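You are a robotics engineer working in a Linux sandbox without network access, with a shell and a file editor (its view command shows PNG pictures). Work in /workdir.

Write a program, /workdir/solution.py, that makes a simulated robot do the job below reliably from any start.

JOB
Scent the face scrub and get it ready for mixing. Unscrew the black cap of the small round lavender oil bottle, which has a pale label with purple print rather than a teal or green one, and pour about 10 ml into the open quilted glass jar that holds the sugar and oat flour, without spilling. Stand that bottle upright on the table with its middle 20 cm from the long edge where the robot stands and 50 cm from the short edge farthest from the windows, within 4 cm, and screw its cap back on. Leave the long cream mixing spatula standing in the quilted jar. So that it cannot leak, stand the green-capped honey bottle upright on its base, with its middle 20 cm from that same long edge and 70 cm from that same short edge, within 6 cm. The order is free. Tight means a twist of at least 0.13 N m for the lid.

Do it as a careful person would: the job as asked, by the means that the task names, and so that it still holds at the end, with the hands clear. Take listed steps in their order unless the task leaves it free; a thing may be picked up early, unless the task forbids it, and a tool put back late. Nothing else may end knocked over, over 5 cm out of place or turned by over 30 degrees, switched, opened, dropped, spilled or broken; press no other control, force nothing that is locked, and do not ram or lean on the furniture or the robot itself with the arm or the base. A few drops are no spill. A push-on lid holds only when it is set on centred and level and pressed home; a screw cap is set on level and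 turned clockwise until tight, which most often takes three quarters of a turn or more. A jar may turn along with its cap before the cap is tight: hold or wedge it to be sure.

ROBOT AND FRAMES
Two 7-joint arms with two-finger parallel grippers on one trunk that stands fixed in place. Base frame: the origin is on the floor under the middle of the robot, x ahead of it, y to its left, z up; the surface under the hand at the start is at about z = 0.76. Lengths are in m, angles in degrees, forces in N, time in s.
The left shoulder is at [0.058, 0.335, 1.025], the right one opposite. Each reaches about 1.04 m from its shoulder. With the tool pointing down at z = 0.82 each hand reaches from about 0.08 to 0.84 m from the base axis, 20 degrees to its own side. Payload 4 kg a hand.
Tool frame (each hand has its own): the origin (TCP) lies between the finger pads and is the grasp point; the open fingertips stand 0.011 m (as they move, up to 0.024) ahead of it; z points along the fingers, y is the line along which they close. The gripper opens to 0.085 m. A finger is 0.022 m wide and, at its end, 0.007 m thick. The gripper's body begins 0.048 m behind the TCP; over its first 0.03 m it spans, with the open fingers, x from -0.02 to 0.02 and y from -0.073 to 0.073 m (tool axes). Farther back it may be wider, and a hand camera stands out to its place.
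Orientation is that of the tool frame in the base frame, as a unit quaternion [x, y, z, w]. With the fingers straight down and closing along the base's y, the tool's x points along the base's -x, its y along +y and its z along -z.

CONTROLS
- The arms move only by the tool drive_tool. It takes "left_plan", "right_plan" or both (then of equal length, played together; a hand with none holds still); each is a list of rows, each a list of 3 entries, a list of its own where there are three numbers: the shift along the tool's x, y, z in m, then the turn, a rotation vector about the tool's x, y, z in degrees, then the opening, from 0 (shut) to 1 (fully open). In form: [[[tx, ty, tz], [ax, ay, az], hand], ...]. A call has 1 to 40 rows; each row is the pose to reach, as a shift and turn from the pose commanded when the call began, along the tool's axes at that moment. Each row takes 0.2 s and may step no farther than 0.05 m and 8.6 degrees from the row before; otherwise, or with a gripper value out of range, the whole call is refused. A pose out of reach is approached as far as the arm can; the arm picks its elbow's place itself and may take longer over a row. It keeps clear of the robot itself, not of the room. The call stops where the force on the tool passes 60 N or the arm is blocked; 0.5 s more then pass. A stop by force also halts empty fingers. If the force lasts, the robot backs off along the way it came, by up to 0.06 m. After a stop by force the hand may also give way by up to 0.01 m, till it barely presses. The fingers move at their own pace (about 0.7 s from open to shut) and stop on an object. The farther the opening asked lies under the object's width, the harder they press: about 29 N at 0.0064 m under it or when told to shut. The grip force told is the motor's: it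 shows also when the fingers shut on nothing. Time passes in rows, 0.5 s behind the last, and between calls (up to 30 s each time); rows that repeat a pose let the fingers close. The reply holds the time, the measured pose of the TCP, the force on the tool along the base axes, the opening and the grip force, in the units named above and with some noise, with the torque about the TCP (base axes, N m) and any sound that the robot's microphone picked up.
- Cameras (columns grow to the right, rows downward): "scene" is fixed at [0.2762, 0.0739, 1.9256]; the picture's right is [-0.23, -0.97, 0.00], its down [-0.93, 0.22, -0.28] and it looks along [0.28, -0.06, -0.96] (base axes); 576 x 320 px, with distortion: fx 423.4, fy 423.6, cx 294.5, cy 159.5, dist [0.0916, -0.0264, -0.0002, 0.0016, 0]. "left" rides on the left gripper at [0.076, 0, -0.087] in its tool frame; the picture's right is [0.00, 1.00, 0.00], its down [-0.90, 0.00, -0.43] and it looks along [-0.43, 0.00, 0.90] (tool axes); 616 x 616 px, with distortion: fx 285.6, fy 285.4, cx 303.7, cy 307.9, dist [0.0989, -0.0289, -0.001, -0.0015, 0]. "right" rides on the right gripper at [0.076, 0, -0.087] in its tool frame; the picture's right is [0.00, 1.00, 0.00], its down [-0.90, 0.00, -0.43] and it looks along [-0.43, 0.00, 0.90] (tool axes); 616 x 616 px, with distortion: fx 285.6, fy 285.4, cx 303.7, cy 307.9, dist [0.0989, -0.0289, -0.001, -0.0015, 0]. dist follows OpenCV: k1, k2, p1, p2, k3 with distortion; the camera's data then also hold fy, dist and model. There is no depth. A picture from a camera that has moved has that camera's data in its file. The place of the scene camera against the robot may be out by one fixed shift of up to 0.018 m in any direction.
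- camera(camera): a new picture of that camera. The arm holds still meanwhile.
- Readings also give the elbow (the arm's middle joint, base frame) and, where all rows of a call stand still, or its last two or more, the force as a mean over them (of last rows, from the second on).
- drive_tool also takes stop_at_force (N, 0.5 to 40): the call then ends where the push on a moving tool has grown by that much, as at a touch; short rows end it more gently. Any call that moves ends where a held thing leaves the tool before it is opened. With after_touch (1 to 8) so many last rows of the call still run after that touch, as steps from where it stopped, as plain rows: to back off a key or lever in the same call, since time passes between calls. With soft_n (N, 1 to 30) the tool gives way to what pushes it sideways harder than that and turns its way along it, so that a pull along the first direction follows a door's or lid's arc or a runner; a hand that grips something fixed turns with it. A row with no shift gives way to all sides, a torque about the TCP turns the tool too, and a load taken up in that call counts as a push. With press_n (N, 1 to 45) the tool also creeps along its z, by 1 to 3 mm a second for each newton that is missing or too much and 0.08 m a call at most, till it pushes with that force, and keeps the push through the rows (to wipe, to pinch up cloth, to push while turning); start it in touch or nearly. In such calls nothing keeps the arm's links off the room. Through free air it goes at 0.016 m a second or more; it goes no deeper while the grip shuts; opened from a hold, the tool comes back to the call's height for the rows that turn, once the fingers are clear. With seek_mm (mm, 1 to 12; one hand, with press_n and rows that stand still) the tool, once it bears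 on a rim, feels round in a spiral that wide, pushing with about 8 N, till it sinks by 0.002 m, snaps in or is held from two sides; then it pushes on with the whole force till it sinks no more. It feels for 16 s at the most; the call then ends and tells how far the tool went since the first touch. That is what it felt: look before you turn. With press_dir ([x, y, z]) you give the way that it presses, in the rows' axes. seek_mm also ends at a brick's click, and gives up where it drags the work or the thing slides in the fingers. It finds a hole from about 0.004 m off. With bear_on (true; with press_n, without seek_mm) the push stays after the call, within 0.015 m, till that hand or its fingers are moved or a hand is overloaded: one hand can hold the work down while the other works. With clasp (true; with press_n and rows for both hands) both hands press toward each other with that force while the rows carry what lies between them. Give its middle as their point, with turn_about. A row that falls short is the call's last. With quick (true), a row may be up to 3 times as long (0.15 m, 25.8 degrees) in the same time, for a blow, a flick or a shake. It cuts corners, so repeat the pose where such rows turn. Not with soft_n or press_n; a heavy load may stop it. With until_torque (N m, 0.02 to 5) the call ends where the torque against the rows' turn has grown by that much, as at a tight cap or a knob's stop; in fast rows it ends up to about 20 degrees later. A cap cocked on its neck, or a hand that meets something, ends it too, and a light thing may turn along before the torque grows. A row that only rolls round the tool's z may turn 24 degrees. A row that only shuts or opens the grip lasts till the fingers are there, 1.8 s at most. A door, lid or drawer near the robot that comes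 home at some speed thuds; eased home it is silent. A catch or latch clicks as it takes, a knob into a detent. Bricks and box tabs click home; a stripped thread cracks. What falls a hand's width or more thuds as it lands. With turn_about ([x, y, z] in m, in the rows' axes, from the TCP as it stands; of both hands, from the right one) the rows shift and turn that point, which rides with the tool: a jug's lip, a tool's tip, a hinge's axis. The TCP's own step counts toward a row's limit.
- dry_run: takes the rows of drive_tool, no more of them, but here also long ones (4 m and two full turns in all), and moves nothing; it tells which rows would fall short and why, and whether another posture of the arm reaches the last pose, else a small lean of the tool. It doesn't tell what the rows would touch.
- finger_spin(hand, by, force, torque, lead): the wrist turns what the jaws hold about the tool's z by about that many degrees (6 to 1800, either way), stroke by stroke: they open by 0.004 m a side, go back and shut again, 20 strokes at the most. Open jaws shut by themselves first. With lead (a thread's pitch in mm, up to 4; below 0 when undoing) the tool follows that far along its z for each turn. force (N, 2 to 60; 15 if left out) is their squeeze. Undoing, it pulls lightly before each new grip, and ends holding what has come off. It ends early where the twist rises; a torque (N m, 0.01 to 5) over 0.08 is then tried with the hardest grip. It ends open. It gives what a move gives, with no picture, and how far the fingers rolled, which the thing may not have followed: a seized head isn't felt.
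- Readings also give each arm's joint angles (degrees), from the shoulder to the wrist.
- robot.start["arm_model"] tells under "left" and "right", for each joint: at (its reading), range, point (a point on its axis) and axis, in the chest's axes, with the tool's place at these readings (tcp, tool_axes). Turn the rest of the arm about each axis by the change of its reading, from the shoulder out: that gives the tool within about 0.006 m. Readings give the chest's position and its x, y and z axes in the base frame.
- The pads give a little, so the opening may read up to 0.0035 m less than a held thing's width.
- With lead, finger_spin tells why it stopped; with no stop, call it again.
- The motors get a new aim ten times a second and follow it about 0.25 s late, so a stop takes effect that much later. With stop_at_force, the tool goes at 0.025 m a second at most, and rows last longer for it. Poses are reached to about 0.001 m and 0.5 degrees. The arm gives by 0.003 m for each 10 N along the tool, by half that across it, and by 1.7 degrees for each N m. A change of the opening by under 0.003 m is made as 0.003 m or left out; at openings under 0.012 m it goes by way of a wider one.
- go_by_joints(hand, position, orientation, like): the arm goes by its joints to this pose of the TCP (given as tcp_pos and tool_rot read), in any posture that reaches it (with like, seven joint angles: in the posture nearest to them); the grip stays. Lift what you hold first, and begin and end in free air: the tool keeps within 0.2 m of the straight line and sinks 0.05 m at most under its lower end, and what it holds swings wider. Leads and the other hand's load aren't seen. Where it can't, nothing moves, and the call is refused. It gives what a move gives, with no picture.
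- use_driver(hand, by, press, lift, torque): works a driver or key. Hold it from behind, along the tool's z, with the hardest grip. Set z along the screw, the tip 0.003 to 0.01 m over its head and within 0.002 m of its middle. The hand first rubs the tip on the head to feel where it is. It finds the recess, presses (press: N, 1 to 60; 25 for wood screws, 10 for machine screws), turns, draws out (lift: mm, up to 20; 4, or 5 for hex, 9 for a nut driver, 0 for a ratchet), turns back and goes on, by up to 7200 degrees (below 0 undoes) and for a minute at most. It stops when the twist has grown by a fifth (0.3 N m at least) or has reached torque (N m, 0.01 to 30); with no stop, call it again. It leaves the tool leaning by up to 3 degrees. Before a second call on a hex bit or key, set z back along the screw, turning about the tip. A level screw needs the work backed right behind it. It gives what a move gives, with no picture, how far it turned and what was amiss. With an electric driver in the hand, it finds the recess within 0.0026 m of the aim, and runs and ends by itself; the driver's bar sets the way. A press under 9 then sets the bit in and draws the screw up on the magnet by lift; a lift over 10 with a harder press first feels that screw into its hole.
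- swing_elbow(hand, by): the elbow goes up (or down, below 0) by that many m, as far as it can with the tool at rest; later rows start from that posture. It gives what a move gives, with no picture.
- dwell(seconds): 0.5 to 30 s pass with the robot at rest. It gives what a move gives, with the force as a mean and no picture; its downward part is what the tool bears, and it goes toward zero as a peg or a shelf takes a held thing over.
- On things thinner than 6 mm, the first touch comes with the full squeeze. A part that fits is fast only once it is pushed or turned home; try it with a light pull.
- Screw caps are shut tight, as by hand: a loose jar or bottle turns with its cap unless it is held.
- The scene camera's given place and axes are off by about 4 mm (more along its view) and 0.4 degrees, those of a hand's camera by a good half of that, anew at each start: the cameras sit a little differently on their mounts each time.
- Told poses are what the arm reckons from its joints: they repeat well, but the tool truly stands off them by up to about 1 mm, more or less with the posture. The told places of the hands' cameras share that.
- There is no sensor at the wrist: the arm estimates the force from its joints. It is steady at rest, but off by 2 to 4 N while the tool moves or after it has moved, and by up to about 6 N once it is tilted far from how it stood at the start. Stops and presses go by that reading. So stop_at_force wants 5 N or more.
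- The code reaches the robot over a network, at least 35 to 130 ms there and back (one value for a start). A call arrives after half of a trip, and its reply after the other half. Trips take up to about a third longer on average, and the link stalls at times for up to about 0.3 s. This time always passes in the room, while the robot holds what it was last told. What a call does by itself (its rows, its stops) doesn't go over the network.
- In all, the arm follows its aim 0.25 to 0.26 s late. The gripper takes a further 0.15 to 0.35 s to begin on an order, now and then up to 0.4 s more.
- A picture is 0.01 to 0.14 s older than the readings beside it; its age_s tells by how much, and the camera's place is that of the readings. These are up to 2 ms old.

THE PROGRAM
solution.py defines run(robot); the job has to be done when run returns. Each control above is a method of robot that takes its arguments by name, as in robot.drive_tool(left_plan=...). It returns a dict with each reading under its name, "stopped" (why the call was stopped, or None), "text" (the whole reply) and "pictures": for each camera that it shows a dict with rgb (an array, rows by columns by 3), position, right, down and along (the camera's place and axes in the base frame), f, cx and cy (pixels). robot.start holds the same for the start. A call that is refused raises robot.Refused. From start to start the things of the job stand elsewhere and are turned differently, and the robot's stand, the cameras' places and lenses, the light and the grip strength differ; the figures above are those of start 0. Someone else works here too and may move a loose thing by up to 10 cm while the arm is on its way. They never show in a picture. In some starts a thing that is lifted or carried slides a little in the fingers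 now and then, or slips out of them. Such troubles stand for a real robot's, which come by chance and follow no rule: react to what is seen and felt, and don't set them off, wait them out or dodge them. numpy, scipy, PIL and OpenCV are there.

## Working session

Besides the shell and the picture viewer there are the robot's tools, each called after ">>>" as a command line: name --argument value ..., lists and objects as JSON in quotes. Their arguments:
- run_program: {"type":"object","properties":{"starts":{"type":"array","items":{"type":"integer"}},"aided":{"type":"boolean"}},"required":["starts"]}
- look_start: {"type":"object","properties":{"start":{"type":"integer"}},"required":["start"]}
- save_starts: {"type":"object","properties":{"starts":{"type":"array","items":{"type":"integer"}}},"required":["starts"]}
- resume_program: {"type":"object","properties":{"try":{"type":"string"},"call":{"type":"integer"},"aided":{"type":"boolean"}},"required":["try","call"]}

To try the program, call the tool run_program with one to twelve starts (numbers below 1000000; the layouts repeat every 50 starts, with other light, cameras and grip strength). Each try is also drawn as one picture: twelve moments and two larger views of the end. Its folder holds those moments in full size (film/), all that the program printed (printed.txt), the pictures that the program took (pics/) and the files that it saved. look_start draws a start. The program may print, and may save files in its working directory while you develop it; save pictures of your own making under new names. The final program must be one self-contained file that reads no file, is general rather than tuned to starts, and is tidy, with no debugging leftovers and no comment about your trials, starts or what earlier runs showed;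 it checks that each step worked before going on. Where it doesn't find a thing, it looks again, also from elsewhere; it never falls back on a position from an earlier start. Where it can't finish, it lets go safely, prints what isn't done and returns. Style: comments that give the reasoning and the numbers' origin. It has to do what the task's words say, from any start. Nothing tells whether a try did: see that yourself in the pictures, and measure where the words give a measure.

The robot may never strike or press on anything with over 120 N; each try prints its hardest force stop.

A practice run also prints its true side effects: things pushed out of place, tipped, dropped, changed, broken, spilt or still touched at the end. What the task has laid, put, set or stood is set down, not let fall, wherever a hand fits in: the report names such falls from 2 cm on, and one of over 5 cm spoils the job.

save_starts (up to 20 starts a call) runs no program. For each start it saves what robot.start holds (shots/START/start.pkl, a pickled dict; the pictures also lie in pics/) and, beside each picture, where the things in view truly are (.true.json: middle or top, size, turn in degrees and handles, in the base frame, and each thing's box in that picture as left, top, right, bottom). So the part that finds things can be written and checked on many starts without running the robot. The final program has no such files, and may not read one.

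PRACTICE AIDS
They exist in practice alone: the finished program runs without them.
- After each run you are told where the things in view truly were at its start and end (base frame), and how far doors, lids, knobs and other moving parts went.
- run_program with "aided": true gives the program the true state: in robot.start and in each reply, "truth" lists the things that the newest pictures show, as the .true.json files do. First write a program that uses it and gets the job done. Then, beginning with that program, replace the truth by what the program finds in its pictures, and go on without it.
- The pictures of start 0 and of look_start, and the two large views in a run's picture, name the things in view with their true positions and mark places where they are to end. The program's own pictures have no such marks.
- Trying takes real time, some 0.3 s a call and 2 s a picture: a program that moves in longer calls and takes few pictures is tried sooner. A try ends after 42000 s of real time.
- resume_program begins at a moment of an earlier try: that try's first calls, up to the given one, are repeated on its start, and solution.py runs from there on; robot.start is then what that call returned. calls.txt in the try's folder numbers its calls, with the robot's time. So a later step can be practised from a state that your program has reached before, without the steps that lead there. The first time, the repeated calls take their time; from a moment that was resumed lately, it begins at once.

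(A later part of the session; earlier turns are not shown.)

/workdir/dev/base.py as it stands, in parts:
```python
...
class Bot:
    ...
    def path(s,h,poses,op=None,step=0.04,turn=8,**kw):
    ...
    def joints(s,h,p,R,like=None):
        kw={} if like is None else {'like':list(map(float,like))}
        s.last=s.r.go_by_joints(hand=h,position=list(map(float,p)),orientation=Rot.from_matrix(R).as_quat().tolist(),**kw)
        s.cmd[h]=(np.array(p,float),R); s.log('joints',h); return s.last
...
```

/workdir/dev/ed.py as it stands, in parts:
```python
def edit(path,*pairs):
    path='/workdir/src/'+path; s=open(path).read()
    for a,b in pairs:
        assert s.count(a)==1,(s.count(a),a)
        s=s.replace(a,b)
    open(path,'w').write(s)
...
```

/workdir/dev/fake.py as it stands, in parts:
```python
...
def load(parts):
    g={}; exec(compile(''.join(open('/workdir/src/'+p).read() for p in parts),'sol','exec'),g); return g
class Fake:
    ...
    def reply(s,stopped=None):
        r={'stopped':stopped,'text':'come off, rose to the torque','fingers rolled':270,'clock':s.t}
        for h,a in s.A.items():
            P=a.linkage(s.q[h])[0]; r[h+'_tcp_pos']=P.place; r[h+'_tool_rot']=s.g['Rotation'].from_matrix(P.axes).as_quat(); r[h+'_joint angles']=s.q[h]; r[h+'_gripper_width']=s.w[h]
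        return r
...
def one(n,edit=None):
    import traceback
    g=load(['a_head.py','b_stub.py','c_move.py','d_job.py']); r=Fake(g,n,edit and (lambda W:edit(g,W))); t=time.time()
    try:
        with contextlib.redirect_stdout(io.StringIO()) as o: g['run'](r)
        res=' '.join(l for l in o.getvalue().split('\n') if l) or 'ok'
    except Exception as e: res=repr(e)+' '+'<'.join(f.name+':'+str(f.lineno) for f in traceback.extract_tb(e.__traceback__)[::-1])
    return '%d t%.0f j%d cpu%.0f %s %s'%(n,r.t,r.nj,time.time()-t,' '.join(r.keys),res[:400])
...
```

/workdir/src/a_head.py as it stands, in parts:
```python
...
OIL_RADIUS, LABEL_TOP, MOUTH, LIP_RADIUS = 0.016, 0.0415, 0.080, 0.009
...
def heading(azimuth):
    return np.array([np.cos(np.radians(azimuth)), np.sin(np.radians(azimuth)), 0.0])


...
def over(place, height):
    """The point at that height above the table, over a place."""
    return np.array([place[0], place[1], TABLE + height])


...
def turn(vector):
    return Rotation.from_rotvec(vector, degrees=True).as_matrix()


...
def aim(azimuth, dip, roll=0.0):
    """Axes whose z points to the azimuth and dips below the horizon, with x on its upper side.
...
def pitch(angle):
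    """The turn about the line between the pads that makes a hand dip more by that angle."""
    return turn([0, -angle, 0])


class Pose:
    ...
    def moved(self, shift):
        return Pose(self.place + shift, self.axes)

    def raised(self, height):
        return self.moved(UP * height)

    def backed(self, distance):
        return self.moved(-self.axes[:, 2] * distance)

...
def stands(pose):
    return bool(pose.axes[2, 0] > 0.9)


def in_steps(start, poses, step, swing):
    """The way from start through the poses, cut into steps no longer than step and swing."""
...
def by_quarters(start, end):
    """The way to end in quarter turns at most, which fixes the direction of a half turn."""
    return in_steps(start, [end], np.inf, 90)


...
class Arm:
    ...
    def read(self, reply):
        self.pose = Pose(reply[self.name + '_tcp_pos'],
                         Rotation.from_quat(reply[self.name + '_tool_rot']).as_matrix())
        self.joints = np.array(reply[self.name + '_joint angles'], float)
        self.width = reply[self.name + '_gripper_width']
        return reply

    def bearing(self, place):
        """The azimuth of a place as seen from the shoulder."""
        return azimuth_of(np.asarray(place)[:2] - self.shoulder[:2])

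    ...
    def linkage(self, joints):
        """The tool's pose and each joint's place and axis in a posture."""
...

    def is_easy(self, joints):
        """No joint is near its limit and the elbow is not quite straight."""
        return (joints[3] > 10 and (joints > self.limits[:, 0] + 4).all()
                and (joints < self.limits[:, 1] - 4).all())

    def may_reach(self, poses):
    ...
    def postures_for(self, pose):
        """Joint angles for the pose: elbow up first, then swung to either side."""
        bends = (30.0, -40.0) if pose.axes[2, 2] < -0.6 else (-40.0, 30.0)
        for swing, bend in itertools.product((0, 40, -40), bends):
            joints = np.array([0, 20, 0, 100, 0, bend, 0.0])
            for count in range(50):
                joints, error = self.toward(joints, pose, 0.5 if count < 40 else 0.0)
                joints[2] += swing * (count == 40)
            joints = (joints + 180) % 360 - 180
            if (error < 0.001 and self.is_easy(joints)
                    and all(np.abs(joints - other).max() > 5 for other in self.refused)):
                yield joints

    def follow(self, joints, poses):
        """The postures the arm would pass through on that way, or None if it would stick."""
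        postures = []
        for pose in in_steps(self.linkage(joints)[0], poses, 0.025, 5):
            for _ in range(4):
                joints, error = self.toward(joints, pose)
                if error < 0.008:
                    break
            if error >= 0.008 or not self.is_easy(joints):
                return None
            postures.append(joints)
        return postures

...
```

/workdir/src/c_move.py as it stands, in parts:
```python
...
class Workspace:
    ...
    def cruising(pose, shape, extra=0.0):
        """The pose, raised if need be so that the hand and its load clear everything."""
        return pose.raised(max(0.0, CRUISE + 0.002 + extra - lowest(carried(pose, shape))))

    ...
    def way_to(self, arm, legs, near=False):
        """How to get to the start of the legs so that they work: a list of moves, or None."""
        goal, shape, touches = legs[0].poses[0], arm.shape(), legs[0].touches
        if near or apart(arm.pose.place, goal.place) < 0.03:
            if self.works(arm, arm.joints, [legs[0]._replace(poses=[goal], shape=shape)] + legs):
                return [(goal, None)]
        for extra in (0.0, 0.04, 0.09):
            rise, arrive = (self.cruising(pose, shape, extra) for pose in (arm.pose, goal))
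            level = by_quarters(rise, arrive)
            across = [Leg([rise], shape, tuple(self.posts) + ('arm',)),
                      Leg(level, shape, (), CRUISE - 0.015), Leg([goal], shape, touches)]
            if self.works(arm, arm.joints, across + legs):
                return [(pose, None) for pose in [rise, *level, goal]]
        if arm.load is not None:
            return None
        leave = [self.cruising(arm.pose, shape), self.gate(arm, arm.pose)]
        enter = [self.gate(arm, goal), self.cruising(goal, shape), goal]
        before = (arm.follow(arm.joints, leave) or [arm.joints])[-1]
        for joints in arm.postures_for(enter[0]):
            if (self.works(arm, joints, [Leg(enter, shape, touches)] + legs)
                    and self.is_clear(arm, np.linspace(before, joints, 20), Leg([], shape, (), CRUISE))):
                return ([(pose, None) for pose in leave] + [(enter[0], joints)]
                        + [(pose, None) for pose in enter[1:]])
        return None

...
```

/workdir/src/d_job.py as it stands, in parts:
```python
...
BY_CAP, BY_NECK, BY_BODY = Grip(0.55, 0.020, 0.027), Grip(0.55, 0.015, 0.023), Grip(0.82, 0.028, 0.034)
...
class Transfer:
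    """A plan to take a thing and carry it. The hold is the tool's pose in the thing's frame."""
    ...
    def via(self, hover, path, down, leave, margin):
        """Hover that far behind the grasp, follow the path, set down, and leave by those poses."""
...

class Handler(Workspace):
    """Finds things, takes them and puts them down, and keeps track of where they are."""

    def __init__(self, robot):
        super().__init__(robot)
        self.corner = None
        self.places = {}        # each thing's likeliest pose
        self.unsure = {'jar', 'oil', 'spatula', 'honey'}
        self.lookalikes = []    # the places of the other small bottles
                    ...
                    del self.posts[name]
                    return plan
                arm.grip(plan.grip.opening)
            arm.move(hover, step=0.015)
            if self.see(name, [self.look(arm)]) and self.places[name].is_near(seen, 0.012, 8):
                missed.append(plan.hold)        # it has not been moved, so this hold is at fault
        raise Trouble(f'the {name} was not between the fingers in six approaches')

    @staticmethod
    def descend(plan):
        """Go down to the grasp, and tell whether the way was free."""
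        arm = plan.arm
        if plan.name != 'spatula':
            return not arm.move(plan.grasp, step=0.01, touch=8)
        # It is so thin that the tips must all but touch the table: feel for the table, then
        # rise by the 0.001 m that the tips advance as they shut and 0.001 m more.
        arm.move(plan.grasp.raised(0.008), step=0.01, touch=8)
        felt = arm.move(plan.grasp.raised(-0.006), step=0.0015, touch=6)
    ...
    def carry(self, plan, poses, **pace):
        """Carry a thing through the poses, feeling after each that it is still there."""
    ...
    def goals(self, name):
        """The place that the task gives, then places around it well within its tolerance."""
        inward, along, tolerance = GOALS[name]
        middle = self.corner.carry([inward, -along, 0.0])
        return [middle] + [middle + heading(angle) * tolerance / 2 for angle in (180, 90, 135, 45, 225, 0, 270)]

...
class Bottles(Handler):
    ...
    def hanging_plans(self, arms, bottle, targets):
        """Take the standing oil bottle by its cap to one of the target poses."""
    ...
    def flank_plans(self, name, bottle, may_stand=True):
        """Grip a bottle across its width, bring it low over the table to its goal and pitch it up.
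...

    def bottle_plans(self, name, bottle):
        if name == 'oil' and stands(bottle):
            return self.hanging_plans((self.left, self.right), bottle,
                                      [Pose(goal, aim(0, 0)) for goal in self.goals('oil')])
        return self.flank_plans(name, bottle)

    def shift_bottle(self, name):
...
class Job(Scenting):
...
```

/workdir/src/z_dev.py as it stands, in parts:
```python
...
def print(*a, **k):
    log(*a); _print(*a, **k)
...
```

```bash
cd /workdir; cat src/b_see.py
```

```text
# ------------------------------------------------------------------------------ seeing

class View:
    """A picture from a hand's camera, as layers that can be read at points in space.

    The layers are differences of logarithms against the white table, so that neither the
    exposure nor a colour cast shows in them.
    """

    def __init__(self, picture, arm):
        self.arm, self.tool = arm, camera_pose(picture) * arm.told_mount.inverse()
        self.focal = np.array([picture['f'], picture.get('fy', picture['f'])])
        self.centre = np.array([picture['cx'], picture['cy']])
        self.distortion = picture.get('dist', np.zeros(5))
        smooth = cv2.GaussianBlur(picture['rgb'].astype(np.float32), (0, 0), 0.7)
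        colour = np.log(smooth + 6)
        # In sunlight red and green clip, and about a third of a pale yellow is all that remains.
        lost = 2 * np.clip((smooth[..., 1] - 240) / 13, 0, 1) * (colour @ np.float32([0.5, 0.5, -1]))
        pixels = colour[::4, ::4].reshape(-1, 3)
        bright = pixels[pixels.min(axis=1) >= np.percentile(pixels.min(axis=1), 60)]
        red, green, blue = np.moveaxis(colour - np.median(bright, axis=0), 2, 0)
        dark = -(red + green + blue) / 3
        self.layers = {'dark': dark, 'yellow': (red + green) / 2 - blue + lost,
                       'green': green - (red + blue) / 2, 'red': red - green, 'amber': red - blue,
                       'line': cv2.morphologyEx(dark, cv2.MORPH_TOPHAT, np.ones((7, 7), np.uint8))}
        self.free = np.ones(dark.shape, np.float32)
        self.hide_hand(self.tool, arm.width)

    @property
    def camera(self):
        return self.tool * self.arm.mount

    def pixels(self, points):
        local = self.camera.inverse().carry(points)
        x, y = np.moveaxis(local[..., :2] / np.maximum(local[..., 2:], 0.005), -1, 0)
        k1, k2, p1, p2, k3 = self.distortion
        r2 = np.minimum(x * x + y * y, 3.0)     # beyond the picture's corners the lens model folds back
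        radial = 1 + r2 * (k1 + r2 * (k2 + r2 * k3))
        return self.centre + self.focal * np.stack(
            [x * radial + 2 * p1 * x * y + p2 * (r2 + 2 * x * x),
             y * radial + 2 * p2 * x * y + p1 * (r2 + 2 * y * y)], axis=-1)

    def hide(self, points):
        """Leave out what the hull of these points covers."""
        hull = cv2.convexHull(np.clip(self.pixels(points), -5000, 5000).astype(np.int32))
        cv2.fillConvexPoly(self.free, hull, 0)

    def hide_balls(self, balls):
        depths = self.camera.inverse().carry(balls[:, :3])[:, 2]
        for (column, row), radius, depth in zip(self.pixels(balls[:, :3]), balls[:, 3], depths):
            if depth > 0.03:
                cv2.circle(self.free, (int(column), int(row)), int(self.focal[0] * (radius + 0.003) / depth), 0, -1)

    def hide_hand(self, tool, width):
        half, tip = width / 2, fingertip(width)
        for side in (-1, 1):
            pad = itertools.product((-0.012, 0.012), (half - 0.0005, half + 0.012), (tip + 0.001, tip - 0.04))
            links = itertools.product((-0.019, 0.019), ((half + 0.003, tip - 0.04), (half + 0.03, tip - 0.045),
                                                        (0.005, -0.07), (0.07, -0.07)))
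            for corners in (list(pad), [(x, y, z) for x, (y, z) in links]):
                self.hide(tool.carry(np.array(corners) * [1, side, 1]))
        self.hide(tool.carry(list(itertools.product((-0.03, 0.03), (-0.04, 0.04), (-0.055, -0.08)))))

    def read(self, layer, points):
        """A layer's values at an (n, m, 3) array of points, and whether each point is in sight."""
        where = self.pixels(points).astype(np.float32)
        return [cv2.remap(image, where, None, cv2.INTER_LINEAR) for image in (self.layers[layer], self.free)]


# What a thing looks like is told by marks: a layer should be higher by `full` at the inner points
# than at the outer ones, or than `zero` where there are none. More than that earns no more, so
# that one strong edge of something else cannot make up for the rest.
Mark = namedtuple('Mark', 'layer full inner outer weight zero', defaults=(None, 1.0, 0.0))


def edge(layer, full, points, normals, gap, weight=1.0):
    return Mark(layer, full, points - normals * gap, points + normals * gap, weight)


def agreement(views, marks, places, axes):
    """How well each of many poses shows the marks, which are a list for each view: 1 at best.

    It is a geometric mean, so each mark has to be there, and at least a part of it in sight.
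    """
    logs = []
    for same in zip(*marks):
        total, in_sight = np.zeros(len(places)), 0.1
        for view, mark in zip(views, same):
            if not len(mark.inner):
                continue
            values, seen = view.read(mark.layer, mark.inner @ np.swapaxes(axes, -1, -2) + places[:, None])
            if mark.outer is not None:
                beside, also = view.read(mark.layer, mark.outer @ np.swapaxes(axes, -1, -2) + places[:, None])
                values, seen = values - beside, seen * also
            total += (np.clip((values - mark.zero) / mark.full, -1, 1) * seen).mean(axis=1)
            in_sight += seen.mean(axis=1)
        logs.append(np.log(np.maximum(total / in_sight, -0.1) + 0.15))
    return np.exp(np.average(logs, axis=0, weights=[mark.weight for mark in marks[0]])) - 0.15


def refine(views, looks, pose, freedoms, gaps):
    """The best pose nearby and its agreement, by a pattern search from coarse to fine.

    looks(eye, gap) gives the marks as seen from an eye in the thing's frame, with edges read
    that far to either side. A freedom is a shift and a turn in the thing's frame, per m of gap.
    """
    pattern = np.array(list(itertools.product((0, -1, 1), repeat=len(freedoms)))) @ np.array(freedoms, float)
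    for gap in gaps:
        marks = [looks(pose.inverse().carry(view.camera.place), gap) for view in views]
        for step in (gap, gap / 2.5):
            for _ in range(8):
                places, axes = pose.carry(pattern[:, :3] * step), pose.axes @ turn(pattern[:, 3:] * step)
                scores = agreement(views, marks, places, axes)
                best = scores.argmax()
                pose = Pose(places[best], axes[best])
                if best == 0:
                    break
    return scores[best], pose


SHIFTS = np.eye(6)[:3]


def pad_looks(width):
    """The edges of a hand's own pads that its camera sees against what lies beyond them."""
    half, tip = width / 2, fingertip(width)
    lines = [((0.0105, half + 0.0015, tip - 0.0005), (0.0105, half + 0.006, tip - 0.0005), (0.6, 0, 0.8)),
             ((-0.006, half, tip), (0.006, half, tip), (0, -1, 0)),
             ((-0.011, half, tip - 0.006), (-0.011, half, tip - 0.034), (-0.7, -0.7, 0))]
    return lambda eye, gap: [edge('dark', 2.0, np.linspace(start, end, 12) * [1, side, 1],
                                  np.multiply(normal, [1, side, 1]), gap)
                             for start, end, normal in lines for side in (-1, 1)]


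def calibrate(arm, view):
    """Correct the camera's told place on the hand by where it sees the open pads."""
    hidden, view.free = view.free, np.ones_like(view.free)
    score, tool = refine([view], pad_looks(arm.width), view.tool, SHIFTS, (0.004, 0.002, 0.001, 0.0005))
    view.free = hidden
    if score > 0.14:
        arm.mount = tool.inverse() * view.camera


class Solid:
    """A body lofted along x through rings (x, half width, half thickness), given in mm.

    A power of 2 makes the rings ellipses; a higher one squares them off.
    """

    def __init__(self, rings, power=2.0):
        self.power = power
        self.rings = rings = np.array([(ring + ring[1:])[:3] for ring in rings]) / 1000
        closed = np.r_[[rings[0] * [1, 0.01, 0.01]], rings, [rings[-1] * [1, 0.01, 0.01]]]
        length = np.r_[0, np.cumsum(np.linalg.norm(np.diff(closed[:, :2], axis=0), axis=1))]
        x, wide, thick = (np.interp(np.arange(0, length[-1], 0.0007), length, column)[:, None]
                          for column in closed.T)
        angles = np.linspace(0, 2 * np.pi, 48, endpoint=False)
        cos, sin = (np.sign(part) * np.abs(part) ** (2 / power) for part in (np.cos(angles), np.sin(angles)))
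        self.points = np.stack([x + 0 * cos, wide * cos, thick * sin], axis=-1)
        normals = np.cross(np.roll(self.points, -1, 1) - np.roll(self.points, 1, 1), np.gradient(self.points, axis=0))
        self.normals = normals / np.linalg.norm(normals, axis=-1, keepdims=True)

    def is_crossed(self, eye, points, reach):
        """Whether the line of sight to each point runs through the body, up to reach beyond it."""
        rays = (points - eye) / np.linalg.norm(points - eye, axis=1, keepdims=True)
        x, y, z = np.moveaxis(points[:, None] + rays[:, None] * np.arange(-0.08, reach, 0.002)[:, None], 2, 0)
        wide, thick = (np.interp(x, self.rings[:, 0], column, 1e-9, 1e-9) for column in self.rings.T[1:])
        return (np.abs(y / wide) ** self.power + np.abs(z / thick) ** self.power < 1).any(axis=1)

    def outline(self, eye, low=-1.0, high=1.0):
        """Points and normals of the body's outline as seen from the eye, between two values of x."""
        both = np.concatenate([self.points, self.normals], axis=-1)
        facing = ((eye - self.points) * self.normals).sum(axis=-1, keepdims=True)
        found = []
        for one, two, here, there in ((both[:-1], both[1:], facing[:-1], facing[1:]),
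                                      (both, np.roll(both, 1, 1), facing, np.roll(facing, 1, 1))):
            flips = (here * there < 0)[..., 0] & (one[..., 0] >= low) & (one[..., 0] <= high)
            found.append(one[flips] + (two - one)[flips] * here[flips] / (here - there)[flips])
        found = np.concatenate(found)
        found = found[np.unique(np.round(found[:, :3] / 0.002), axis=0, return_index=True)[1]]
        points, normals = found[:, :3], found[:, 3:] / np.linalg.norm(found[:, 3:], axis=1, keepdims=True)
        outer = ~self.is_crossed(eye, points + normals * 0.001, 0.08)
        return points[outer], normals[outer]

    def face(self, eye, low, high):
        """Points of the surface that the eye sees, between two values of x."""
        points, normals = self.points[::3].reshape(-1, 3), self.normals[::3].reshape(-1, 3)
        facing = ((eye - points) * normals).sum(axis=1) / np.linalg.norm(eye - points, axis=1)
        points = points[(facing > 0.25) & (points[:, 0] >= low) & (points[:, 0] <= high)]
        points = points[::1 + len(points) // 100]
        return points[~self.is_crossed(eye, points, -0.001)]


OIL_BODY = [(0.5, 13.5), (3, 15.7), (44, 15.7), (48, 14.7), (52, 12.6), (58, 9), (58.5, 10.4), (60.3, 10.4), (61, 8.8)]
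OPEN_OIL = Solid(OIL_BODY + [(68, 8.8), (69, 9.4), (76, 9.4), (77, 8.8), (79, 8.7)])
SHUT_OIL = Solid(OIL_BODY + [(64, 8.8), (64.2, 11.7), (81, 11.7), (82.3, 10.3)])
JAR = Solid([(0, 28), (70, 33), (92, 34), (94, 32.5), (100, 32.5)])
SPATULA = Solid([(-87.5, 8, 0.5), (-83, 10.3, 0.8), (-42, 10.3, 2), (-28, 4.5, 2.5), (87.5, 7, 2.5)], 4)
HONEY = Solid([(-89, 33, 23), (-84, 37, 27), (40, 37, 27), (50, 35, 26), (60, 28, 22), (68, 17), (73.4, 15),
               (73.5, 18.5), (99, 18.5)], 2.2)


def ring(x, radius, count=36):
    angles = np.linspace(0, 2 * np.pi, count, endpoint=False)
    return np.c_[np.full(count, x), radius * np.cos(angles), radius * np.sin(angles)]


def on_axis(low, high):
    return np.linspace([low, 0, 0], [high, 0, 0], 12)


def corner_looks(eye, gap):
    """The table's near left corner: beyond both edges lies the floor, darker and browner."""
    sides = ((np.linspace([0, 0, 0], [0, -0.2, 0], 40), [1, 0, 0]),
             (np.linspace([0, 0, 0], [0.2, 0, 0], 40), [0, -1, 0]))
    return [edge(layer, full, points, np.array(inward), gap)
            for points, inward in sides for layer, full in (('dark', 0.5), ('yellow', 0.3))]


def jar_looks(eye, gap):
    """Clear glass shows as two dark rings, at the rim and at the shoulder, over the tan heap."""
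    blur = np.linspace(-1, 1, 3)[:, None, None] * (gap - 0.002) * ring(0, 1, 60)
    rings = [Mark('line', 0.3, (ring(x, radius, 60) + blur).reshape(-1, 3))
             for x, radius in ((0.097, 0.0318), (0.081, 0.0325))]
    return rings + [Mark('yellow', 0.2, on_axis(0.03, 0.06), weight=0.5),
                    Mark('dark', -0.3, JAR.face(eye, 0.0, 0.1), zero=0.8),
                    edge('line', 0.2, *JAR.outline(eye), gap)]


def oil_looks(eye, gap):
    """A black cap, an amber shoulder and, paler than that, a label."""
    return [edge('dark', 1.5, *SHUT_OIL.outline(eye, 0.064), gap, 2),
            Mark('dark', 1.4, SHUT_OIL.face(eye, 0.066, CAP_TOP)),
            edge('yellow', 0.3, *SHUT_OIL.outline(eye, 0.044, 0.058), gap),
            edge('yellow', 0.1, *SHUT_OIL.outline(eye, 0.0, 0.044), gap, 0.5)]


def spatula_looks(eye, gap):
    """Cream against the white table. The blade tells the two ends apart."""
    return [edge('yellow', 0.15, *SPATULA.outline(eye, high=-0.02), gap),
            edge('yellow', 0.15, *SPATULA.outline(eye, -0.02, 0.08), gap),
            edge('yellow', 0.15, *SPATULA.outline(eye, 0.08), gap, 0.3),
            Mark('dark', -0.2, on_axis(-0.08, 0.08), weight=0.5, zero=0.7)]


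def honey_looks(eye, gap):
    """The green cap, the cream label, the green band at its foot and the darker shoulder."""
    return [edge('red', -0.2, *HONEY.outline(eye, 0.0735), gap), Mark('green', 0.2, HONEY.face(eye, 0.076, 0.099)),
            edge('yellow', 0.08, *HONEY.outline(eye, -0.06, 0.035), gap),
            Mark('green', -0.1, HONEY.face(eye, -0.03, 0.03), zero=0.2),
            Mark('red', -0.15, HONEY.face(eye, -0.062, -0.049), weight=2),
            Mark('dark', 0.3, HONEY.face(eye, 0.042, 0.07))]


# A kind of thing in one attitude: its looks; its origin's height and its dip; whether its yaw
# matters; the least agreement that counts; and a blob (layer, full, x, radius) to spot it by.
Kind = namedtuple('Kind', 'looks height dip has_yaw least blob')
BLACK_CAP, GREEN_CAP = ('dark', 1.5, 0.074, 0.022), ('green', 0.4, 0.086, 0.032)
KINDS = {
    'jar': [Kind(jar_looks, 0.0, 0, False, 0.46, ('yellow', 0.3, 0.045, 0.04))],
    'oil': [Kind(oil_looks, 0.0, 0, False, 0.38, BLACK_CAP), Kind(oil_looks, OIL_RADIUS, 90, True, 0.5, BLACK_CAP)],
    'spatula': [Kind(spatula_looks, SPATULA_THICK / 2, 90, True, 0.5, ('yellow', 0.25, -0.06, 0.022))],
    'honey': [Kind(honey_looks, HONEY_THICK / 2, 90, True, 0.58, GREEN_CAP),
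              Kind(honey_looks, -HONEY_BASE, 0, True, 0.5, GREEN_CAP)],
}


def blobs(views, blob, height, low, high, spacing):
    """The places at that height where the views show a blob, the clearest first."""
    layer, full, _, radius = blob
    grid = np.moveaxis(np.mgrid[low[0]:high[0]:0.005, low[1]:high[1]:0.005, height:height:1j][..., 0], 0, -1)
    total = in_sight = 0.0
    for view in views:
        values, seen = view.read(layer, grid)
        size = 2 * round(radius / 0.005) + 1
        disc = cv2.getStructuringElement(cv2.MORPH_ELLIPSE, (size, size))
        rise = cv2.blur(cv2.morphologyEx(values * seen, cv2.MORPH_TOPHAT, disc), (3, 3))
        total, in_sight = total + np.tanh(rise / full) * seen, in_sight + seen
    score = (total / np.maximum(in_sight, 1)).astype(np.float32)
    peaks = (score > 0.2) & (score == cv2.dilate(score, np.ones((spacing, spacing), np.uint8)))
    return grid[peaks][np.argsort(-score[peaks])]


def sightings(views, kind, corner, near=None):
    """The poses on the table that look like this kind of thing, as (agreement, pose), best first.

    Near a known pose, the search is as wide as a thing may have been moved, and its own length.
    """
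    upright = aim(0, kind.dip)
    spot = np.array([kind.blob[2], 0, 0])
    low, high = corner.place[:2] - [0, TABLE_SIZE[1]], corner.place[:2] + [TABLE_SIZE[0], 0]
    if near is not None:
        low, high = np.maximum(low, near.place[:2] - 0.22), np.minimum(high, near.place[:2] + 0.22)
    lies = kind.dip != 0
    found = blobs(views, kind.blob, TABLE + kind.height + (upright @ spot)[2], low, high, 3 if lies else 1)
    if not len(found):
        return []
    turns = turn(np.outer(np.arange(0, 360, 5) if lies else [0], UP)) @ upright
    found = found[:8000 // len(turns)]
    places, axes = (found[:, None] - turns @ spot).reshape(-1, 3), np.tile(turns, (len(found), 1, 1))
    eye = UP @ upright * 0.5 if lies else np.array([0.35, 0, -0.25])       # above, or above and in front
    rough = agreement(views, [kind.looks(eye, 0.006)] * len(views), places, axes).reshape(len(found), -1)
    level = [np.r_[way @ upright, 0, 0, 0] for way in np.eye(3)[:2]]
    freedoms = level + [np.r_[0, 0, 0, 600 * UP @ upright]] * kind.has_yaw     # 1 mm at 0.1 m is 0.6 degrees
    yaws = (0, 60, -60) if kind.has_yaw and not lies else (0,)
    tried, results = [], []
    for index in np.argsort(-rough.max(axis=1))[:300]:
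        best = index * len(turns) + rough[index].argmax()
        pose = Pose(places[best], axes[best])
        if len(tried) < 8 // len(yaws) + 1 and not any(pose.is_near(other, 0.02, 30) for other in tried):
            tried.append(pose)
            results += [refine(views, kind.looks, Pose(pose.place, turn(UP * yaw) @ pose.axes), freedoms,
                               (0.005, 0.003, 0.002)) for yaw in yaws]
    results.sort(key=lambda result: -result[0])
    return [(score, pose) for index, (score, pose) in enumerate(results)
            if all(apart(pose.place, better.place) > 0.025 for _, better in results[:index])]


def label_colours(views, bottle):
    """Whether a small bottle's label shows teal or green, and whether it shows purple print."""
    red, green = [], []
    for view in views:
        points = bottle.carry(SHUT_OIL.face(bottle.inverse().carry(view.camera.place), 0.006, 0.038))[None]
        if points.size > 90:
            for layer, values in (('red', red), ('green', green)):
                shown, seen = view.read(layer, points)
                values += list(shown[seen > 0.9])
    if len(red) < 30:
        return False, False
    # The pale label reads 0.04 or more in red, teal and green under -0.1; the purple print
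    # reads under -0.04 in green, all else over -0.01.
    coloured = np.percentile(red, 15) < -0.04
    return coloured, not coloured and np.percentile(green, 5) < -0.025


def pick_lavender(views, bottles, near):
    """Those of the small bottles that may be the lavender, the likeliest first.

    Once it has been told from the rest, it needs only to be pale, since its print may face away.
    """
    colours = [label_colours(views, bottle) for bottle in bottles]
    pale = [bottle for bottle, (coloured, _) in zip(bottles, colours) if not coloured]
    purple = [bottle for bottle, (_, is_purple) in zip(bottles, colours) if is_purple]
    if near is None:
        return purple or (pale if len(pale) == 1 and len(bottles) == 3 else [])
    return [bottle for bottle in pale if apart(bottle.place, near.place) < 0.015] + purple + pale


def find(name, views, corner, near=None, others=()):
    """The pose of the thing of that name, or None; others are the places of its lookalikes.

    One view cannot tell a standing bottle from one that lies pointing away, so it is only
    searched for the attitude that the thing had.
    """
    kinds = [kind for kind in KINDS[name] if len(views) > 1 or stands(near) == (kind.dip == 0)]
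    if name == 'oil' and near is None:
        kinds = kinds[:1]
    # Glare may spoil a mark, so less is asked of a match just where the thing was seen before.
    found = [(score - kind.least, pose) for kind in kinds for score, pose in sightings(views, kind, corner, near)
             if score > kind.least * (0.7 if near and pose.is_near(near, 0.012, 10) else 1)]
    poses = [pose for _, pose in sorted(found, key=lambda result: -result[0])]
    if name == 'oil':
        poses = [pose for pose in poses if all(apart(pose.place, other) > 0.025 for other in others)]
        poses = pick_lavender(views, poses, near)
    return poses[0] if poses else None


def is_there(name, view, pose):
    """A lenient check, for a thing of which the hand hides much."""
    marks = KINDS[name][0].looks(pose.inverse().carry(view.camera.place), 0.005)
    return agreement([view], [[mark for mark in marks if len(mark.inner)]], pose.place[None], pose.axes)[0] > 0.25


def shows_spatula_in(view, jar):
    """Whether the cream handle sticks out of the jar, upright or leaning on the rim."""
    facing = aim(azimuth_of(jar.place - view.camera.place), 0)
    leans = np.mgrid[0:1, -26:27:2.0, -26:27:2.0].reshape(3, -1).T
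    axes, handle = facing @ turn(leans), on_axis(0.085, 0.13)
    marks = [Mark('yellow', 0.1, handle, handle + [0, side, 0]) for side in (-0.014, 0.014)]
    return agreement([view], [marks], np.tile(over(jar.place, 0.04), (len(axes), 1)), axes).max() > 0.8


def find_corner(views):
    """The pose of the table's near left corner, with x along the short edge; None if not seen."""
    places = np.mgrid[0.1:0.6:0.01, 0.3:1.1:0.01, TABLE:TABLE:1j].reshape(3, -1).T
    rough = agreement(views, [corner_looks(None, 0.012)] * len(views), places, np.eye(3))
    score, corner = refine(views, corner_looks, Pose(places[rough.argmax()], np.eye(3)),
                           np.r_[SHIFTS[:2], [[0, 0, 0, 0, 0, 300]]], (0.012, 0.006, 0.003))
    return corner if score > 0.3 else None


def label_edge(eye, gap):
    """Where the pale label ends and the darker, browner glass begins; the background plays no part."""
    points = ring(LABEL_TOP, 0.0157, 90)
    points = points[points[:, 1:] @ unit(eye[1:]) > 0.007]
    return [edge(layer, 0.25, points, np.array([-1, 0, 0]), gap, 0.5) for layer in ('amber', 'dark')]


def hanging_looks(eye, gap):
    """The bottle under the hand that holds its cap."""
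    return label_edge(eye, gap) + [edge('amber', 0.25, *SHUT_OIL.outline(eye, 0.042, 0.055), gap),
                                   edge('amber', 0.15, *SHUT_OIL.outline(eye, -1, 0.042), gap)]


def held_looks(eye, gap):
    """The open bottle over the fingers that hold its body."""
    return label_edge(eye, gap) + [edge('amber', 0.25, *OPEN_OIL.outline(eye, low, high), gap, weight)
                                   for low, high, weight in ((0.042, 0.058, 1), (0.058, 0.0775, 1), (0.0775, 1, 0.5),
                                                             (-1, 0.003, 0.5))]


def pinched_looks(eye, gap):
    """The spatula in the air. Its two ends tell how far it has slid."""
    return [edge('yellow', 0.1, *SPATULA.outline(eye, low, high), gap, weight) for low, high, weight in
            ((-1, -0.085, 0.5), (-0.085, -0.02, 1), (-0.02, 0.085, 1), (0.085, 1, 0.5))]


def fit_in_hand(views, looks, tool, hold, swing=18):
    """How a thing now sits in a hand, as the tool's pose in the thing's frame; None if not seen.

    Between the pads it can only slide in their plane and swing about the line that joins them.
    """
    x, z, angle = np.mgrid[-0.024:0.025:0.003, -0.024:0.025:0.003, -swing:swing + 1:3].reshape(3, -1)
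    thing, turns = hold.inverse(), turn(np.outer(angle, [0, 1, 0]))
    places, axes = tool.carry(turns @ thing.place + np.c_[x, 0 * x, z]), tool.axes @ turns @ thing.axes
    marks = [looks((tool * thing).inverse().carry(view.camera.place), 0.003) for view in views]
    rough = agreement(views, marks, places, axes) - np.hypot(x, z) - np.abs(angle) / 500
    about = hold.axes[:, 1] * 900                   # 1 mm at 0.06 m is 0.9 degrees
    freedoms = np.r_[SHIFTS, [np.r_[np.cross(hold.place, np.radians(about)), about]]]
    score, seen = refine(views, looks, Pose(places[rough.argmax()], axes[rough.argmax()]), freedoms, (0.002, 0.001))
    seen = seen.inverse() * tool
    return Pose(seen.place * [1, 0, 1], seen.axes) if score > 0.3 else None


# The inside of the oil bottle as (x, radius); the wall is 0.0022 m thick.
OIL_INSIDE = np.array([(4, 12), (6, 13.5), (44, 13.5), (48, 12.5), (52, 10.4), (58, 6.8), (80, 6.8)]) / 1000


def oil_level(views, holds, highest):
    """The height of the oil on the held bottle's axis, or None if it does not show.

    The camera looks down on the surface, whose far edge parts pink glass from yellow oil.
    Under 0.026 m the label hides that edge.
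    """
    levels, angles, score = np.arange(0.026, highest, 0.00025), np.radians(np.linspace(-70, 70, 35)), 0.0
    for view, hold in zip(views, holds):
        bottle = view.tool * hold.inverse()
        up, x = UP @ bottle.axes, np.tile(levels[:, None], len(angles))
        for _ in range(10):
            radius = np.interp(x, *OIL_INSIDE.T)
            x = (x + levels[:, None] - radius * (up[1] * np.sin(angles) + up[2] * np.cos(angles)) / up[0]) / 2
        points = bottle.carry(np.stack([x, radius * np.sin(angles), radius * np.cos(angles)], axis=-1))
        above, below = (view.read('red', points + UP * gap)[0] for gap in (0.0012, -0.0012))
        score = score + np.clip((above - below) / 0.12, -1, 1).mean(axis=1) / len(views)
    return levels[score.argmax()] if score.max() > 0.3 else None


def oil_below(level):
    """The ml that the upright bottle holds up to that level."""
    radii = np.interp(np.arange(OIL_INSIDE[0, 0], level, 0.0001), *OIL_INSIDE.T)
    return (np.pi * radii ** 2).sum() * 0.0001 * 1e6
```

```bash
cd /workdir; cat > t.py <<'E'
import sys; sys.path.insert(0,'dev')
from fake import *
g=load(['a_head.py','b_stub.py','c_move.py','d_job.py']); r=Fake(g,5); globals().update(g)
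r.q['right']=np.array([32,72,-2,22,-8,102,-30.]); r.q['left']=np.array([-87,-8,-57,103,-18,65,35.])
job=Job(r); rep=r.reply(); job.left.read(rep); job.right.read(rep)
a=job.right; print(a.limits.T, a.pose.place, a.pose.axes.round(2), a.shoulder)
shape=a.shape()
for pull in (0,0.04,0.08,0.12):
  for extra in (0,0.04,0.09):
    rise=job.cruising(a.pose,shape,extra).moved(-heading(a.bearing(a.pose.place))*pull)
    f=a.follow(a.joints,[rise]); print(pull,extra,rise.place.round(3),f and f[-1].round())
rise=job.cruising(a.pose,shape,0).moved(-a.pose.axes[:,2]*[1,1,0]*0.05); print(a.follow(a.joints,[rise]))
E
python t.py; cat src/b_stub.py; cat shots/0/pics/000_scene.true.json | python -c "
import json,sys
for t in json.load(sys.stdin)['things']: print(t['name'],t.get('centre'),t.get('size'),t.get('yaw'))"
```

```text
[[-175. -126. -175.    2. -175. -117. -175.]
 [ 175.  126.  175.  145.  175.  117.  175.]] [0.56262243 0.05058808 0.84052746] [[ 0.94  0.06 -0.32]
 [ 0.06 -1.   -0.01]
 [-0.32 -0.01 -0.95]] [ 0.0633 -0.3342  1.0249]
0 0 [0.563 0.051 0.901] None
0 0.04 [0.563 0.051 0.941] None
0 0.09 [0.563 0.051 0.991] None
0.04 0 [0.531 0.026 0.901] [ 31.  60.  -2.  39.  -8.  98. -29.]
0.04 0.04 [0.531 0.026 0.941] [ 31.  59.  -3.  33.  -8. 104. -30.]
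0.04 0.09 [0.531 0.026 0.991] None
0.08 0 [0.499 0.002 0.901] [ 31.  52.  -3.  54.  -7.  90. -28.]
0.08 0.04 [0.499 0.002 0.941] [ 31.  51.  -3.  50.  -7.  95. -29.]
0.08 0.09 [0.499 0.002 0.991] [ 31.  50.  -3.  43.  -8. 103. -30.]
0.12 0 [ 0.468 -0.023  0.901] [ 30.  46.  -3.  66.  -7.  83. -27.]
0.12 0.04 [ 0.468 -0.023  0.941] [ 30.  44.  -3.  63.  -7.  89. -28.]
0.12 0.09 [ 0.468 -0.023  0.991] [ 30.  43.  -3.  57.  -7.  97. -29.]
None


class View:
    def __init__(self, picture, arm): self.tool = arm.pose
    def hide_balls(self, balls): pass
KINDS = {'oil': [None]}
pinched_looks = held_looks = hanging_looks = None
def calibrate(arm, view): pass
def find_corner(views): return Pose(WORLD['corner'], np.eye(3))
def find(name, views, corner, near=None, others=()): return WORLD[name]
def sightings(views, kind, corner):
    c = WORLD['corner'] - [0.35, 0.65, 0.76]
    return [(1, Pose(c + p, np.eye(3))) for p in ([0.75, 0.335, 0.76], [0.71, 0.195, 0.76], [0.665, 0.575, 0.76])]
def is_there(name, view, pose): return True
def shows_spatula_in(view, jar): return True
def fit_in_hand(view, looks, tool, hold, swing=0): return hold
def oil_level(views, holds, highest): return 25.3 if highest > 0.06 else 15.3
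def oil_below(level): return level
lavender oil bottle [0.785, 0.265, 0.8] [0.032, 0.032, 0.08] -80.0
quilted glass jar [0.611, -0.207, 0.811] [0.066, 0.066, 0.101] 60.0
mixing spatula [0.607, -0.317, 0.762] [0.175, 0.021, 0.005] -173.0
honey bottle [0.766, -0.009, 0.788] [0.076, 0.056, 0.178] -66.0
```

View /workdir/runs/026_start100/film/10_76s.png

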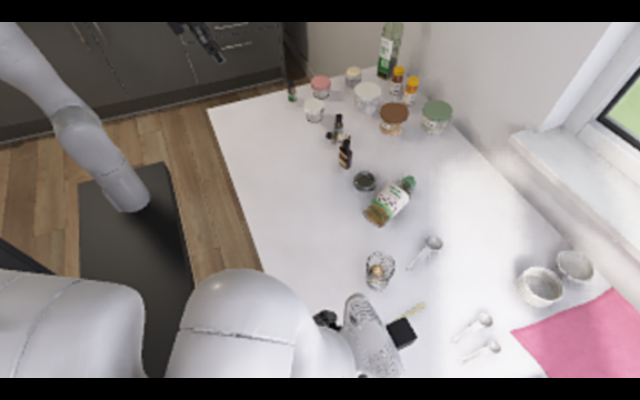

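```bash
cd /workdir; cp -r src src_old4; cat > t.py <<'E'
from dev.ed import *
edit('a_head.py',
('''    def is_easy(self, joints):
        """No joint is near its limit and the elbow is not quite straight."""
        return (joints[3] > 10 and (joints > self.limits[:, 0] + 4).all()
                and (joints < self.limits[:, 1] - 4).all())
''','''    def ease(self, joints):
        """Above 0 if each joint is 4 degrees from its limits and the elbow is bent by 10."""
        return min(joints[3] - 10, *(joints - self.limits[:, 0] - 4), *(self.limits[:, 1] - 4 - joints))
'''),
('''(error < 0.001 and self.is_easy(joints)''','''(error < 0.001 and self.ease(joints) > 0'''),
('''        postures = []
        for pose in in_steps(self.linkage(joints)[0], poses, 0.025, 5):''','''        postures, least = [], min(0.0, self.ease(joints) - 0.01)
        for pose in in_steps(self.linkage(joints)[0], poses, 0.025, 5):'''),
('''error >= 0.008 or not self.is_easy(joints):''','''error >= 0.008 or self.ease(joints) < least:'''))
edit('c_move.py',
('''    @staticmethod
    def gate(arm, pose):''','''    def risen(self, arm, extra=0.0):
        """Straight up to the cruising height, or drawn in on the way if the arm is too stretched."""
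        high = self.cruising(arm.pose, arm.shape(), extra)
        poses = (high.moved(-heading(arm.bearing(high.place)) * pull) for pull in (0.0, 0.04, 0.08))
        return next((pose for pose in poses if arm.follow(arm.joints, [pose])), high)

    @staticmethod
    def gate(arm, pose):'''),
('''rise, arrive = (self.cruising(pose, shape, extra) for pose in (arm.pose, goal))''','''rise, arrive = self.risen(arm, extra), self.cruising(goal, shape, extra)'''),
('''leave = [self.cruising(arm.pose, shape), self.gate''','''leave = [self.risen(arm), self.gate'''))
edit('d_job.py',
('''    def bottle_plans(self, name, bottle):
        if name == 'oil' and stands(bottle):
            return self.hanging_plans((self.left, self.right), bottle,
                                      [Pose(goal, aim(0, 0)) for goal in self.goals('oil')])
        return self.flank_plans(name, bottle)
''','''    def freeing_plans(self, bottle):
        """Lift the oil bottle out from between others, with the fingers barely open, and lay it at its goal."""
        body, cap = BY_BODY._replace(opening=0.5), BY_CAP._replace(opening=0.4)
        spots, goal = ((body, 0.03), (body, 0.012), (cap, 0.075)), self.goals('oil')[0]
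        for margin, (grip, along), lean, roll, yaw, arm, azimuth in itertools.product(
                (0.006, 0.0), spots, (0, 18, -18, 35, -35), (0, 12, -12), (0, 180), (self.left, self.right),
                (-55, 55, -125, 125)):
            hold = Pose([along, 0, -0.013], turn([roll, 0, 0]) @ turn([0, 0, yaw]) @ pitch(lean))
            plan = Transfer(arm, 'oil', grip, bottle, hold, (arm.name, along, lean, roll, yaw, azimuth))
            down = Pose(over(goal, OIL_RADIUS), aim(azimuth, 90)) * hold
            lifted = self.cruising(plan.grasp, plan.laden)
            path = [lifted, *by_quarters(lifted, self.cruising(down, plan.laden)), down.raised(0.025)]
            plan.via(0.085, path, down, [down.backed(0.085)], margin)
            plan.legs[1] = plan.legs[1]._replace(shape=plan.empty)      # the bottle may touch its neighbour
            yield plan

    def bottle_plans(self, name, bottle):
        if name == 'honey':
            return self.flank_plans(name, bottle)
        if stands(bottle):
            return self.hanging_plans((self.left, self.right), bottle,
                                      [Pose(goal, aim(0, 0)) for goal in self.goals('oil')])
        return itertools.chain(self.flank_plans(name, bottle), self.freeing_plans(bottle))
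'''))
E
python t.py; cat dev/ed.py; cat > dev/lying.py <<'E'
import sys; sys.path.insert(0,'/workdir/dev')
from fake import *
def edit_for(k):
    def e(g,W):
        rng=np.random.default_rng(k); c=W['corner']-[0.35,0.65,0.76]; oth=[c+p for p in ([0.75,0.335,0.76],[0.71,0.195,0.76],[0.665,0.575,0.76])]
        while True:
            base=W['oil'].place+np.r_[rng.normal(0,0.045,2),0]-np.array([0.1,0.08,0])*rng.random()**2
            P=g['Pose'](g['over'](base,0.016),g['aim'](rng.uniform(0,360),90))
            if k==0: P=g['Pose'](g['over']([0.766,0.277],0.016),g['aim'](138,90))
            pts=P.carry(np.linspace([0.005,0,0],[0.075,0,0],12)); d=min(g['apart'](p,o) for p in pts for o in oth)
            if d>0.031 or k==0: break
        W['oil']=P; g['Job'].undone=(lambda u:lambda s:[t for t in u(s) if t=='oil'])(g['Job'].undone); print('d%.3f'%d,P.place.round(2)[:2],round(g['azimuth_of'](P.axes[:,0])),end=' ')
    return e
for k in map(int,sys.argv[1:]): print(one(k%40,edit_for(k))[:200],flush=True)
E
(timeout 570 python dev/lying.py $(seq 0 2 39) > v/f1.txt &  timeout 570 python dev/lying.py $(seq 1 2 39) > v/f2.txt; wait); cat v/f1.txt v/f2.txt
```

```text
def edit(path,*pairs):
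    path='/workdir/src/'+path; s=open(path).read()
    for a,b in pairs:
        assert s.count(a)==1,(s.count(a),a)
        s=s.replace(a,b)
    open(path,'w').write(s)
def between(path,a,b,new):
    path='/workdir/src/'+path; s=open(path).read(); assert s.count(a)==1,a; i=s.index(a); j=s.index(b,i) if b else len(s)
    open(path,'w').write(s[:i]+new+s[j:])
d0.032 [0.77 0.28] 138 0 t74 j0 cpu5 o:l,0.012,0,0,0,55 o:l,T,0,0.032,32,-70,0 ok
d0.064 [0.8 0.4] -18 1 t74 j0 cpu129 o:l,0.075,-18,12,0,-55 o:l,T,0,0.032,32,55,0 ok
d0.134 [0.76 0.15] -150 3 t78 j1 cpu1 o:l,F,0,0.032,0,55,0 o:l,T,0,0.032,32,55,0 ok
```

```bash
cd /workdir; cat > t.py <<'E'
import sys,time,signal; sys.path.insert(0,'dev'); k=int(sys.argv[1]); sys.argv=sys.argv[:1]
from lying import *
from collections import Counter
def e(g,W):
    edit_for(k)(g,W); WS=g['Workspace']; w0=WS.way_to; p0=WS.is_promising; C=Counter(); t0=time.time()
    def way_to(s,arm,legs,near=False):
        t=time.time(); r=w0(s,arm,legs,near); f=sys._getframe(1).f_locals.get('plan'); key=getattr(f,'key',None)
        if key:
            C[key[:5]]+=1
            if C[key[:5]]==1 or r: print('%.0f'%(time.time()-t0),key[:7],bool(r),'%.2f'%(time.time()-t),flush=True)
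        return r
    WS.way_to=way_to
signal.alarm(100)
print(one(k%40,e))
E
python t.py 2 > v/f1.txt & python t.py 5 > v/f2.txt; wait; head -40 v/f1.txt; head -40 v/f2.txt
```

```text
bash: 10268 Alarm clock                python t.py 5 > v/f2.txt
```

```bash
cd /workdir; cat > t.py <<'E'
import sys,time,signal; sys.path.insert(0,'dev'); k=int(sys.argv[1]); sys.argv=sys.argv[:1]
from lying import *
import cProfile,pstats
def h(*a): raise KeyboardInterrupt
signal.signal(signal.SIGALRM,h); signal.alarm(40)
p=cProfile.Profile(); p.enable()
try: print(one(k%40,edit_for(k)))
except KeyboardInterrupt: import traceback; print(traceback.format_exc()[-900:])
p.disable(); pstats.Stats(p).sort_stats('cumtime').print_stats(22)
E
python t.py 2 > v/f1.txt & python t.py 5 > v/f2.txt; wait; cut -c1-150 v/f1.txt | head -50; cut -c1-150 v/f2.txt | head -50
```

```text
d0.119 [0.81 0.36] 20 File "/workdir/dev/fake.py", line 55, in one
    with contextlib.redirect_stdout(io.StringIO()) as o: g['run'](r)
                                                         ~~~~~~~~^^^
  File "sol", line 1397, in run
  File "sol", line 1386, in work
  File "sol", line 858, in shift_bottle
  File "sol", line 658, in take
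  File "sol", line 485, in choose
  File "sol", line 460, in way_to
  File "sol", line 417, in works
  File "sol", line 406, in is_clear
  File "sol", line 158, in room_to_posts
    return sqrt(add.reduce(s, axis=axis, keepdims=keepdims))
                ~~~~~~~~~~^^^^^^^^^^^^^^^^^^^^^^^^^^^^^^^^^
  File "/workdir/t.py", line 4, in h
    def h(*a): raise KeyboardInterrupt
               ^^^^^^^^^^^^^^^^^^^^^^^
KeyboardInterrupt

         47011542 function calls (46998428 primitive calls) in 40.001 seconds

   Ordered by: cumulative time
   List reduced from 1947 to 22 due to restriction <22>

   ncalls  tottime  percall  cumtime  percall filename:lineno(function)
        1    0.000    0.000   40.000   40.000 /workdir/dev/fake.py:51(one)
        1    0.000    0.000   39.490   39.490 sol:1394(run)
        1    0.000    0.000   39.489   39.489 sol:1365(work)
        7    0.001    0.000   39.397    5.628 sol:481(choose)
        1    0.000    0.000   39.304   39.304 sol:852(shift_bottle)
        1    0.000    0.000   39.240   39.240 sol:652(take)
       87    0.011    0.000   38.984    0.448 sol:441(way_to)
      817    0.015    0.000   31.719    0.039 sol:413(works)
    92356    2.276    0.000   25.300    0.000 sol:250(toward)
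     4110    0.134    0.000   20.198    0.005 sol:284(follow)
     3681    0.319    0.000   11.764    0.003 sol:401(is_clear)
   121642    5.166    0.000    7.334    0.000 sol:239(linkage)
      567    0.040    0.000    6.644    0.012 sol:271(postures_for)
   100033    1.576    0.000    6.162    0.000 sol:71(turn_vector)
   129062    0.502    0.000    4.672    0.000 sol:143(rod)
    25153    0.086    0.000    4.206    0.000 sol:233(whole)
    22535    2.158    0.000    3.881    0.000 sol:153(room_to_posts)
     4375    0.115    0.000    3.042    0.001 sol:178(hand_balls)


d0.107 [0.82 0.36] 16 File "/workdir/dev/fake.py", line 55, in one
    with contextlib.redirect_stdout(io.StringIO()) as o: g['run'](r)
                                                         ~~~~~~~~^^^
  File "sol", line 1397, in run
  File "sol", line 1386, in work
  File "sol", line 858, in shift_bottle
  File "sol", line 658, in take
  File "sol", line 485, in choose
  File "sol", line 452, in way_to
  File "sol", line 417, in works
  File "sol", line 406, in is_clear
  File "sol", line 158, in room_to_posts
    return sqrt(add.reduce(s, axis=axis, keepdims=keepdims))
                ~~~~~~~~~~^^^^^^^^^^^^^^^^^^^^^^^^^^^^^^^^^
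  File "/workdir/t.py", line 4, in h
    def h(*a): raise KeyboardInterrupt
               ^^^^^^^^^^^^^^^^^^^^^^^
KeyboardInterrupt

         45112685 function calls (45099586 primitive calls) in 40.001 seconds

   Ordered by: cumulative time
   List reduced from 1947 to 22 due to restriction <22>

   ncalls  tottime  percall  cumtime  percall filename:lineno(function)
        1    0.000    0.000   40.000   40.000 /workdir/dev/fake.py:51(one)
        1    0.000    0.000   39.479   39.479 sol:1394(run)
        1    0.000    0.000   39.478   39.478 sol:1365(work)
        7    0.001    0.000   39.386    5.627 sol:481(choose)
        1    0.000    0.000   39.291   39.291 sol:852(shift_bottle)
        1    0.000    0.000   39.227   39.227 sol:652(take)
       87    0.012    0.000   38.980    0.448 sol:441(way_to)
      811    0.021    0.000   31.467    0.039 sol:413(works)
    88383    2.287    0.000   25.225    0.000 sol:250(toward)
     4081    0.135    0.000   19.958    0.005 sol:284(follow)
     3656    0.337    0.000   11.746    0.003 sol:401(is_clear)
   116218    5.117    0.000    7.299    0.000 sol:239(linkage)
      562    0.044    0.000    6.866    0.012 sol:271(postures_for)
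    96005    1.595    0.000    6.203    0.000 sol:71(turn_vector)
   125606    0.513    0.000    4.748    0.000 sol:143(rod)
    23731    0.082    0.000    4.131    0.000 sol:233(whole)
    21003    2.114    0.000    3.834    0.000 sol:153(room_to_posts)
     4341    0.122    0.000    3.158    0.001 sol:178(hand_balls)
     4083    0.009    0.000    2.991    0.001 sol:229(shape)
```

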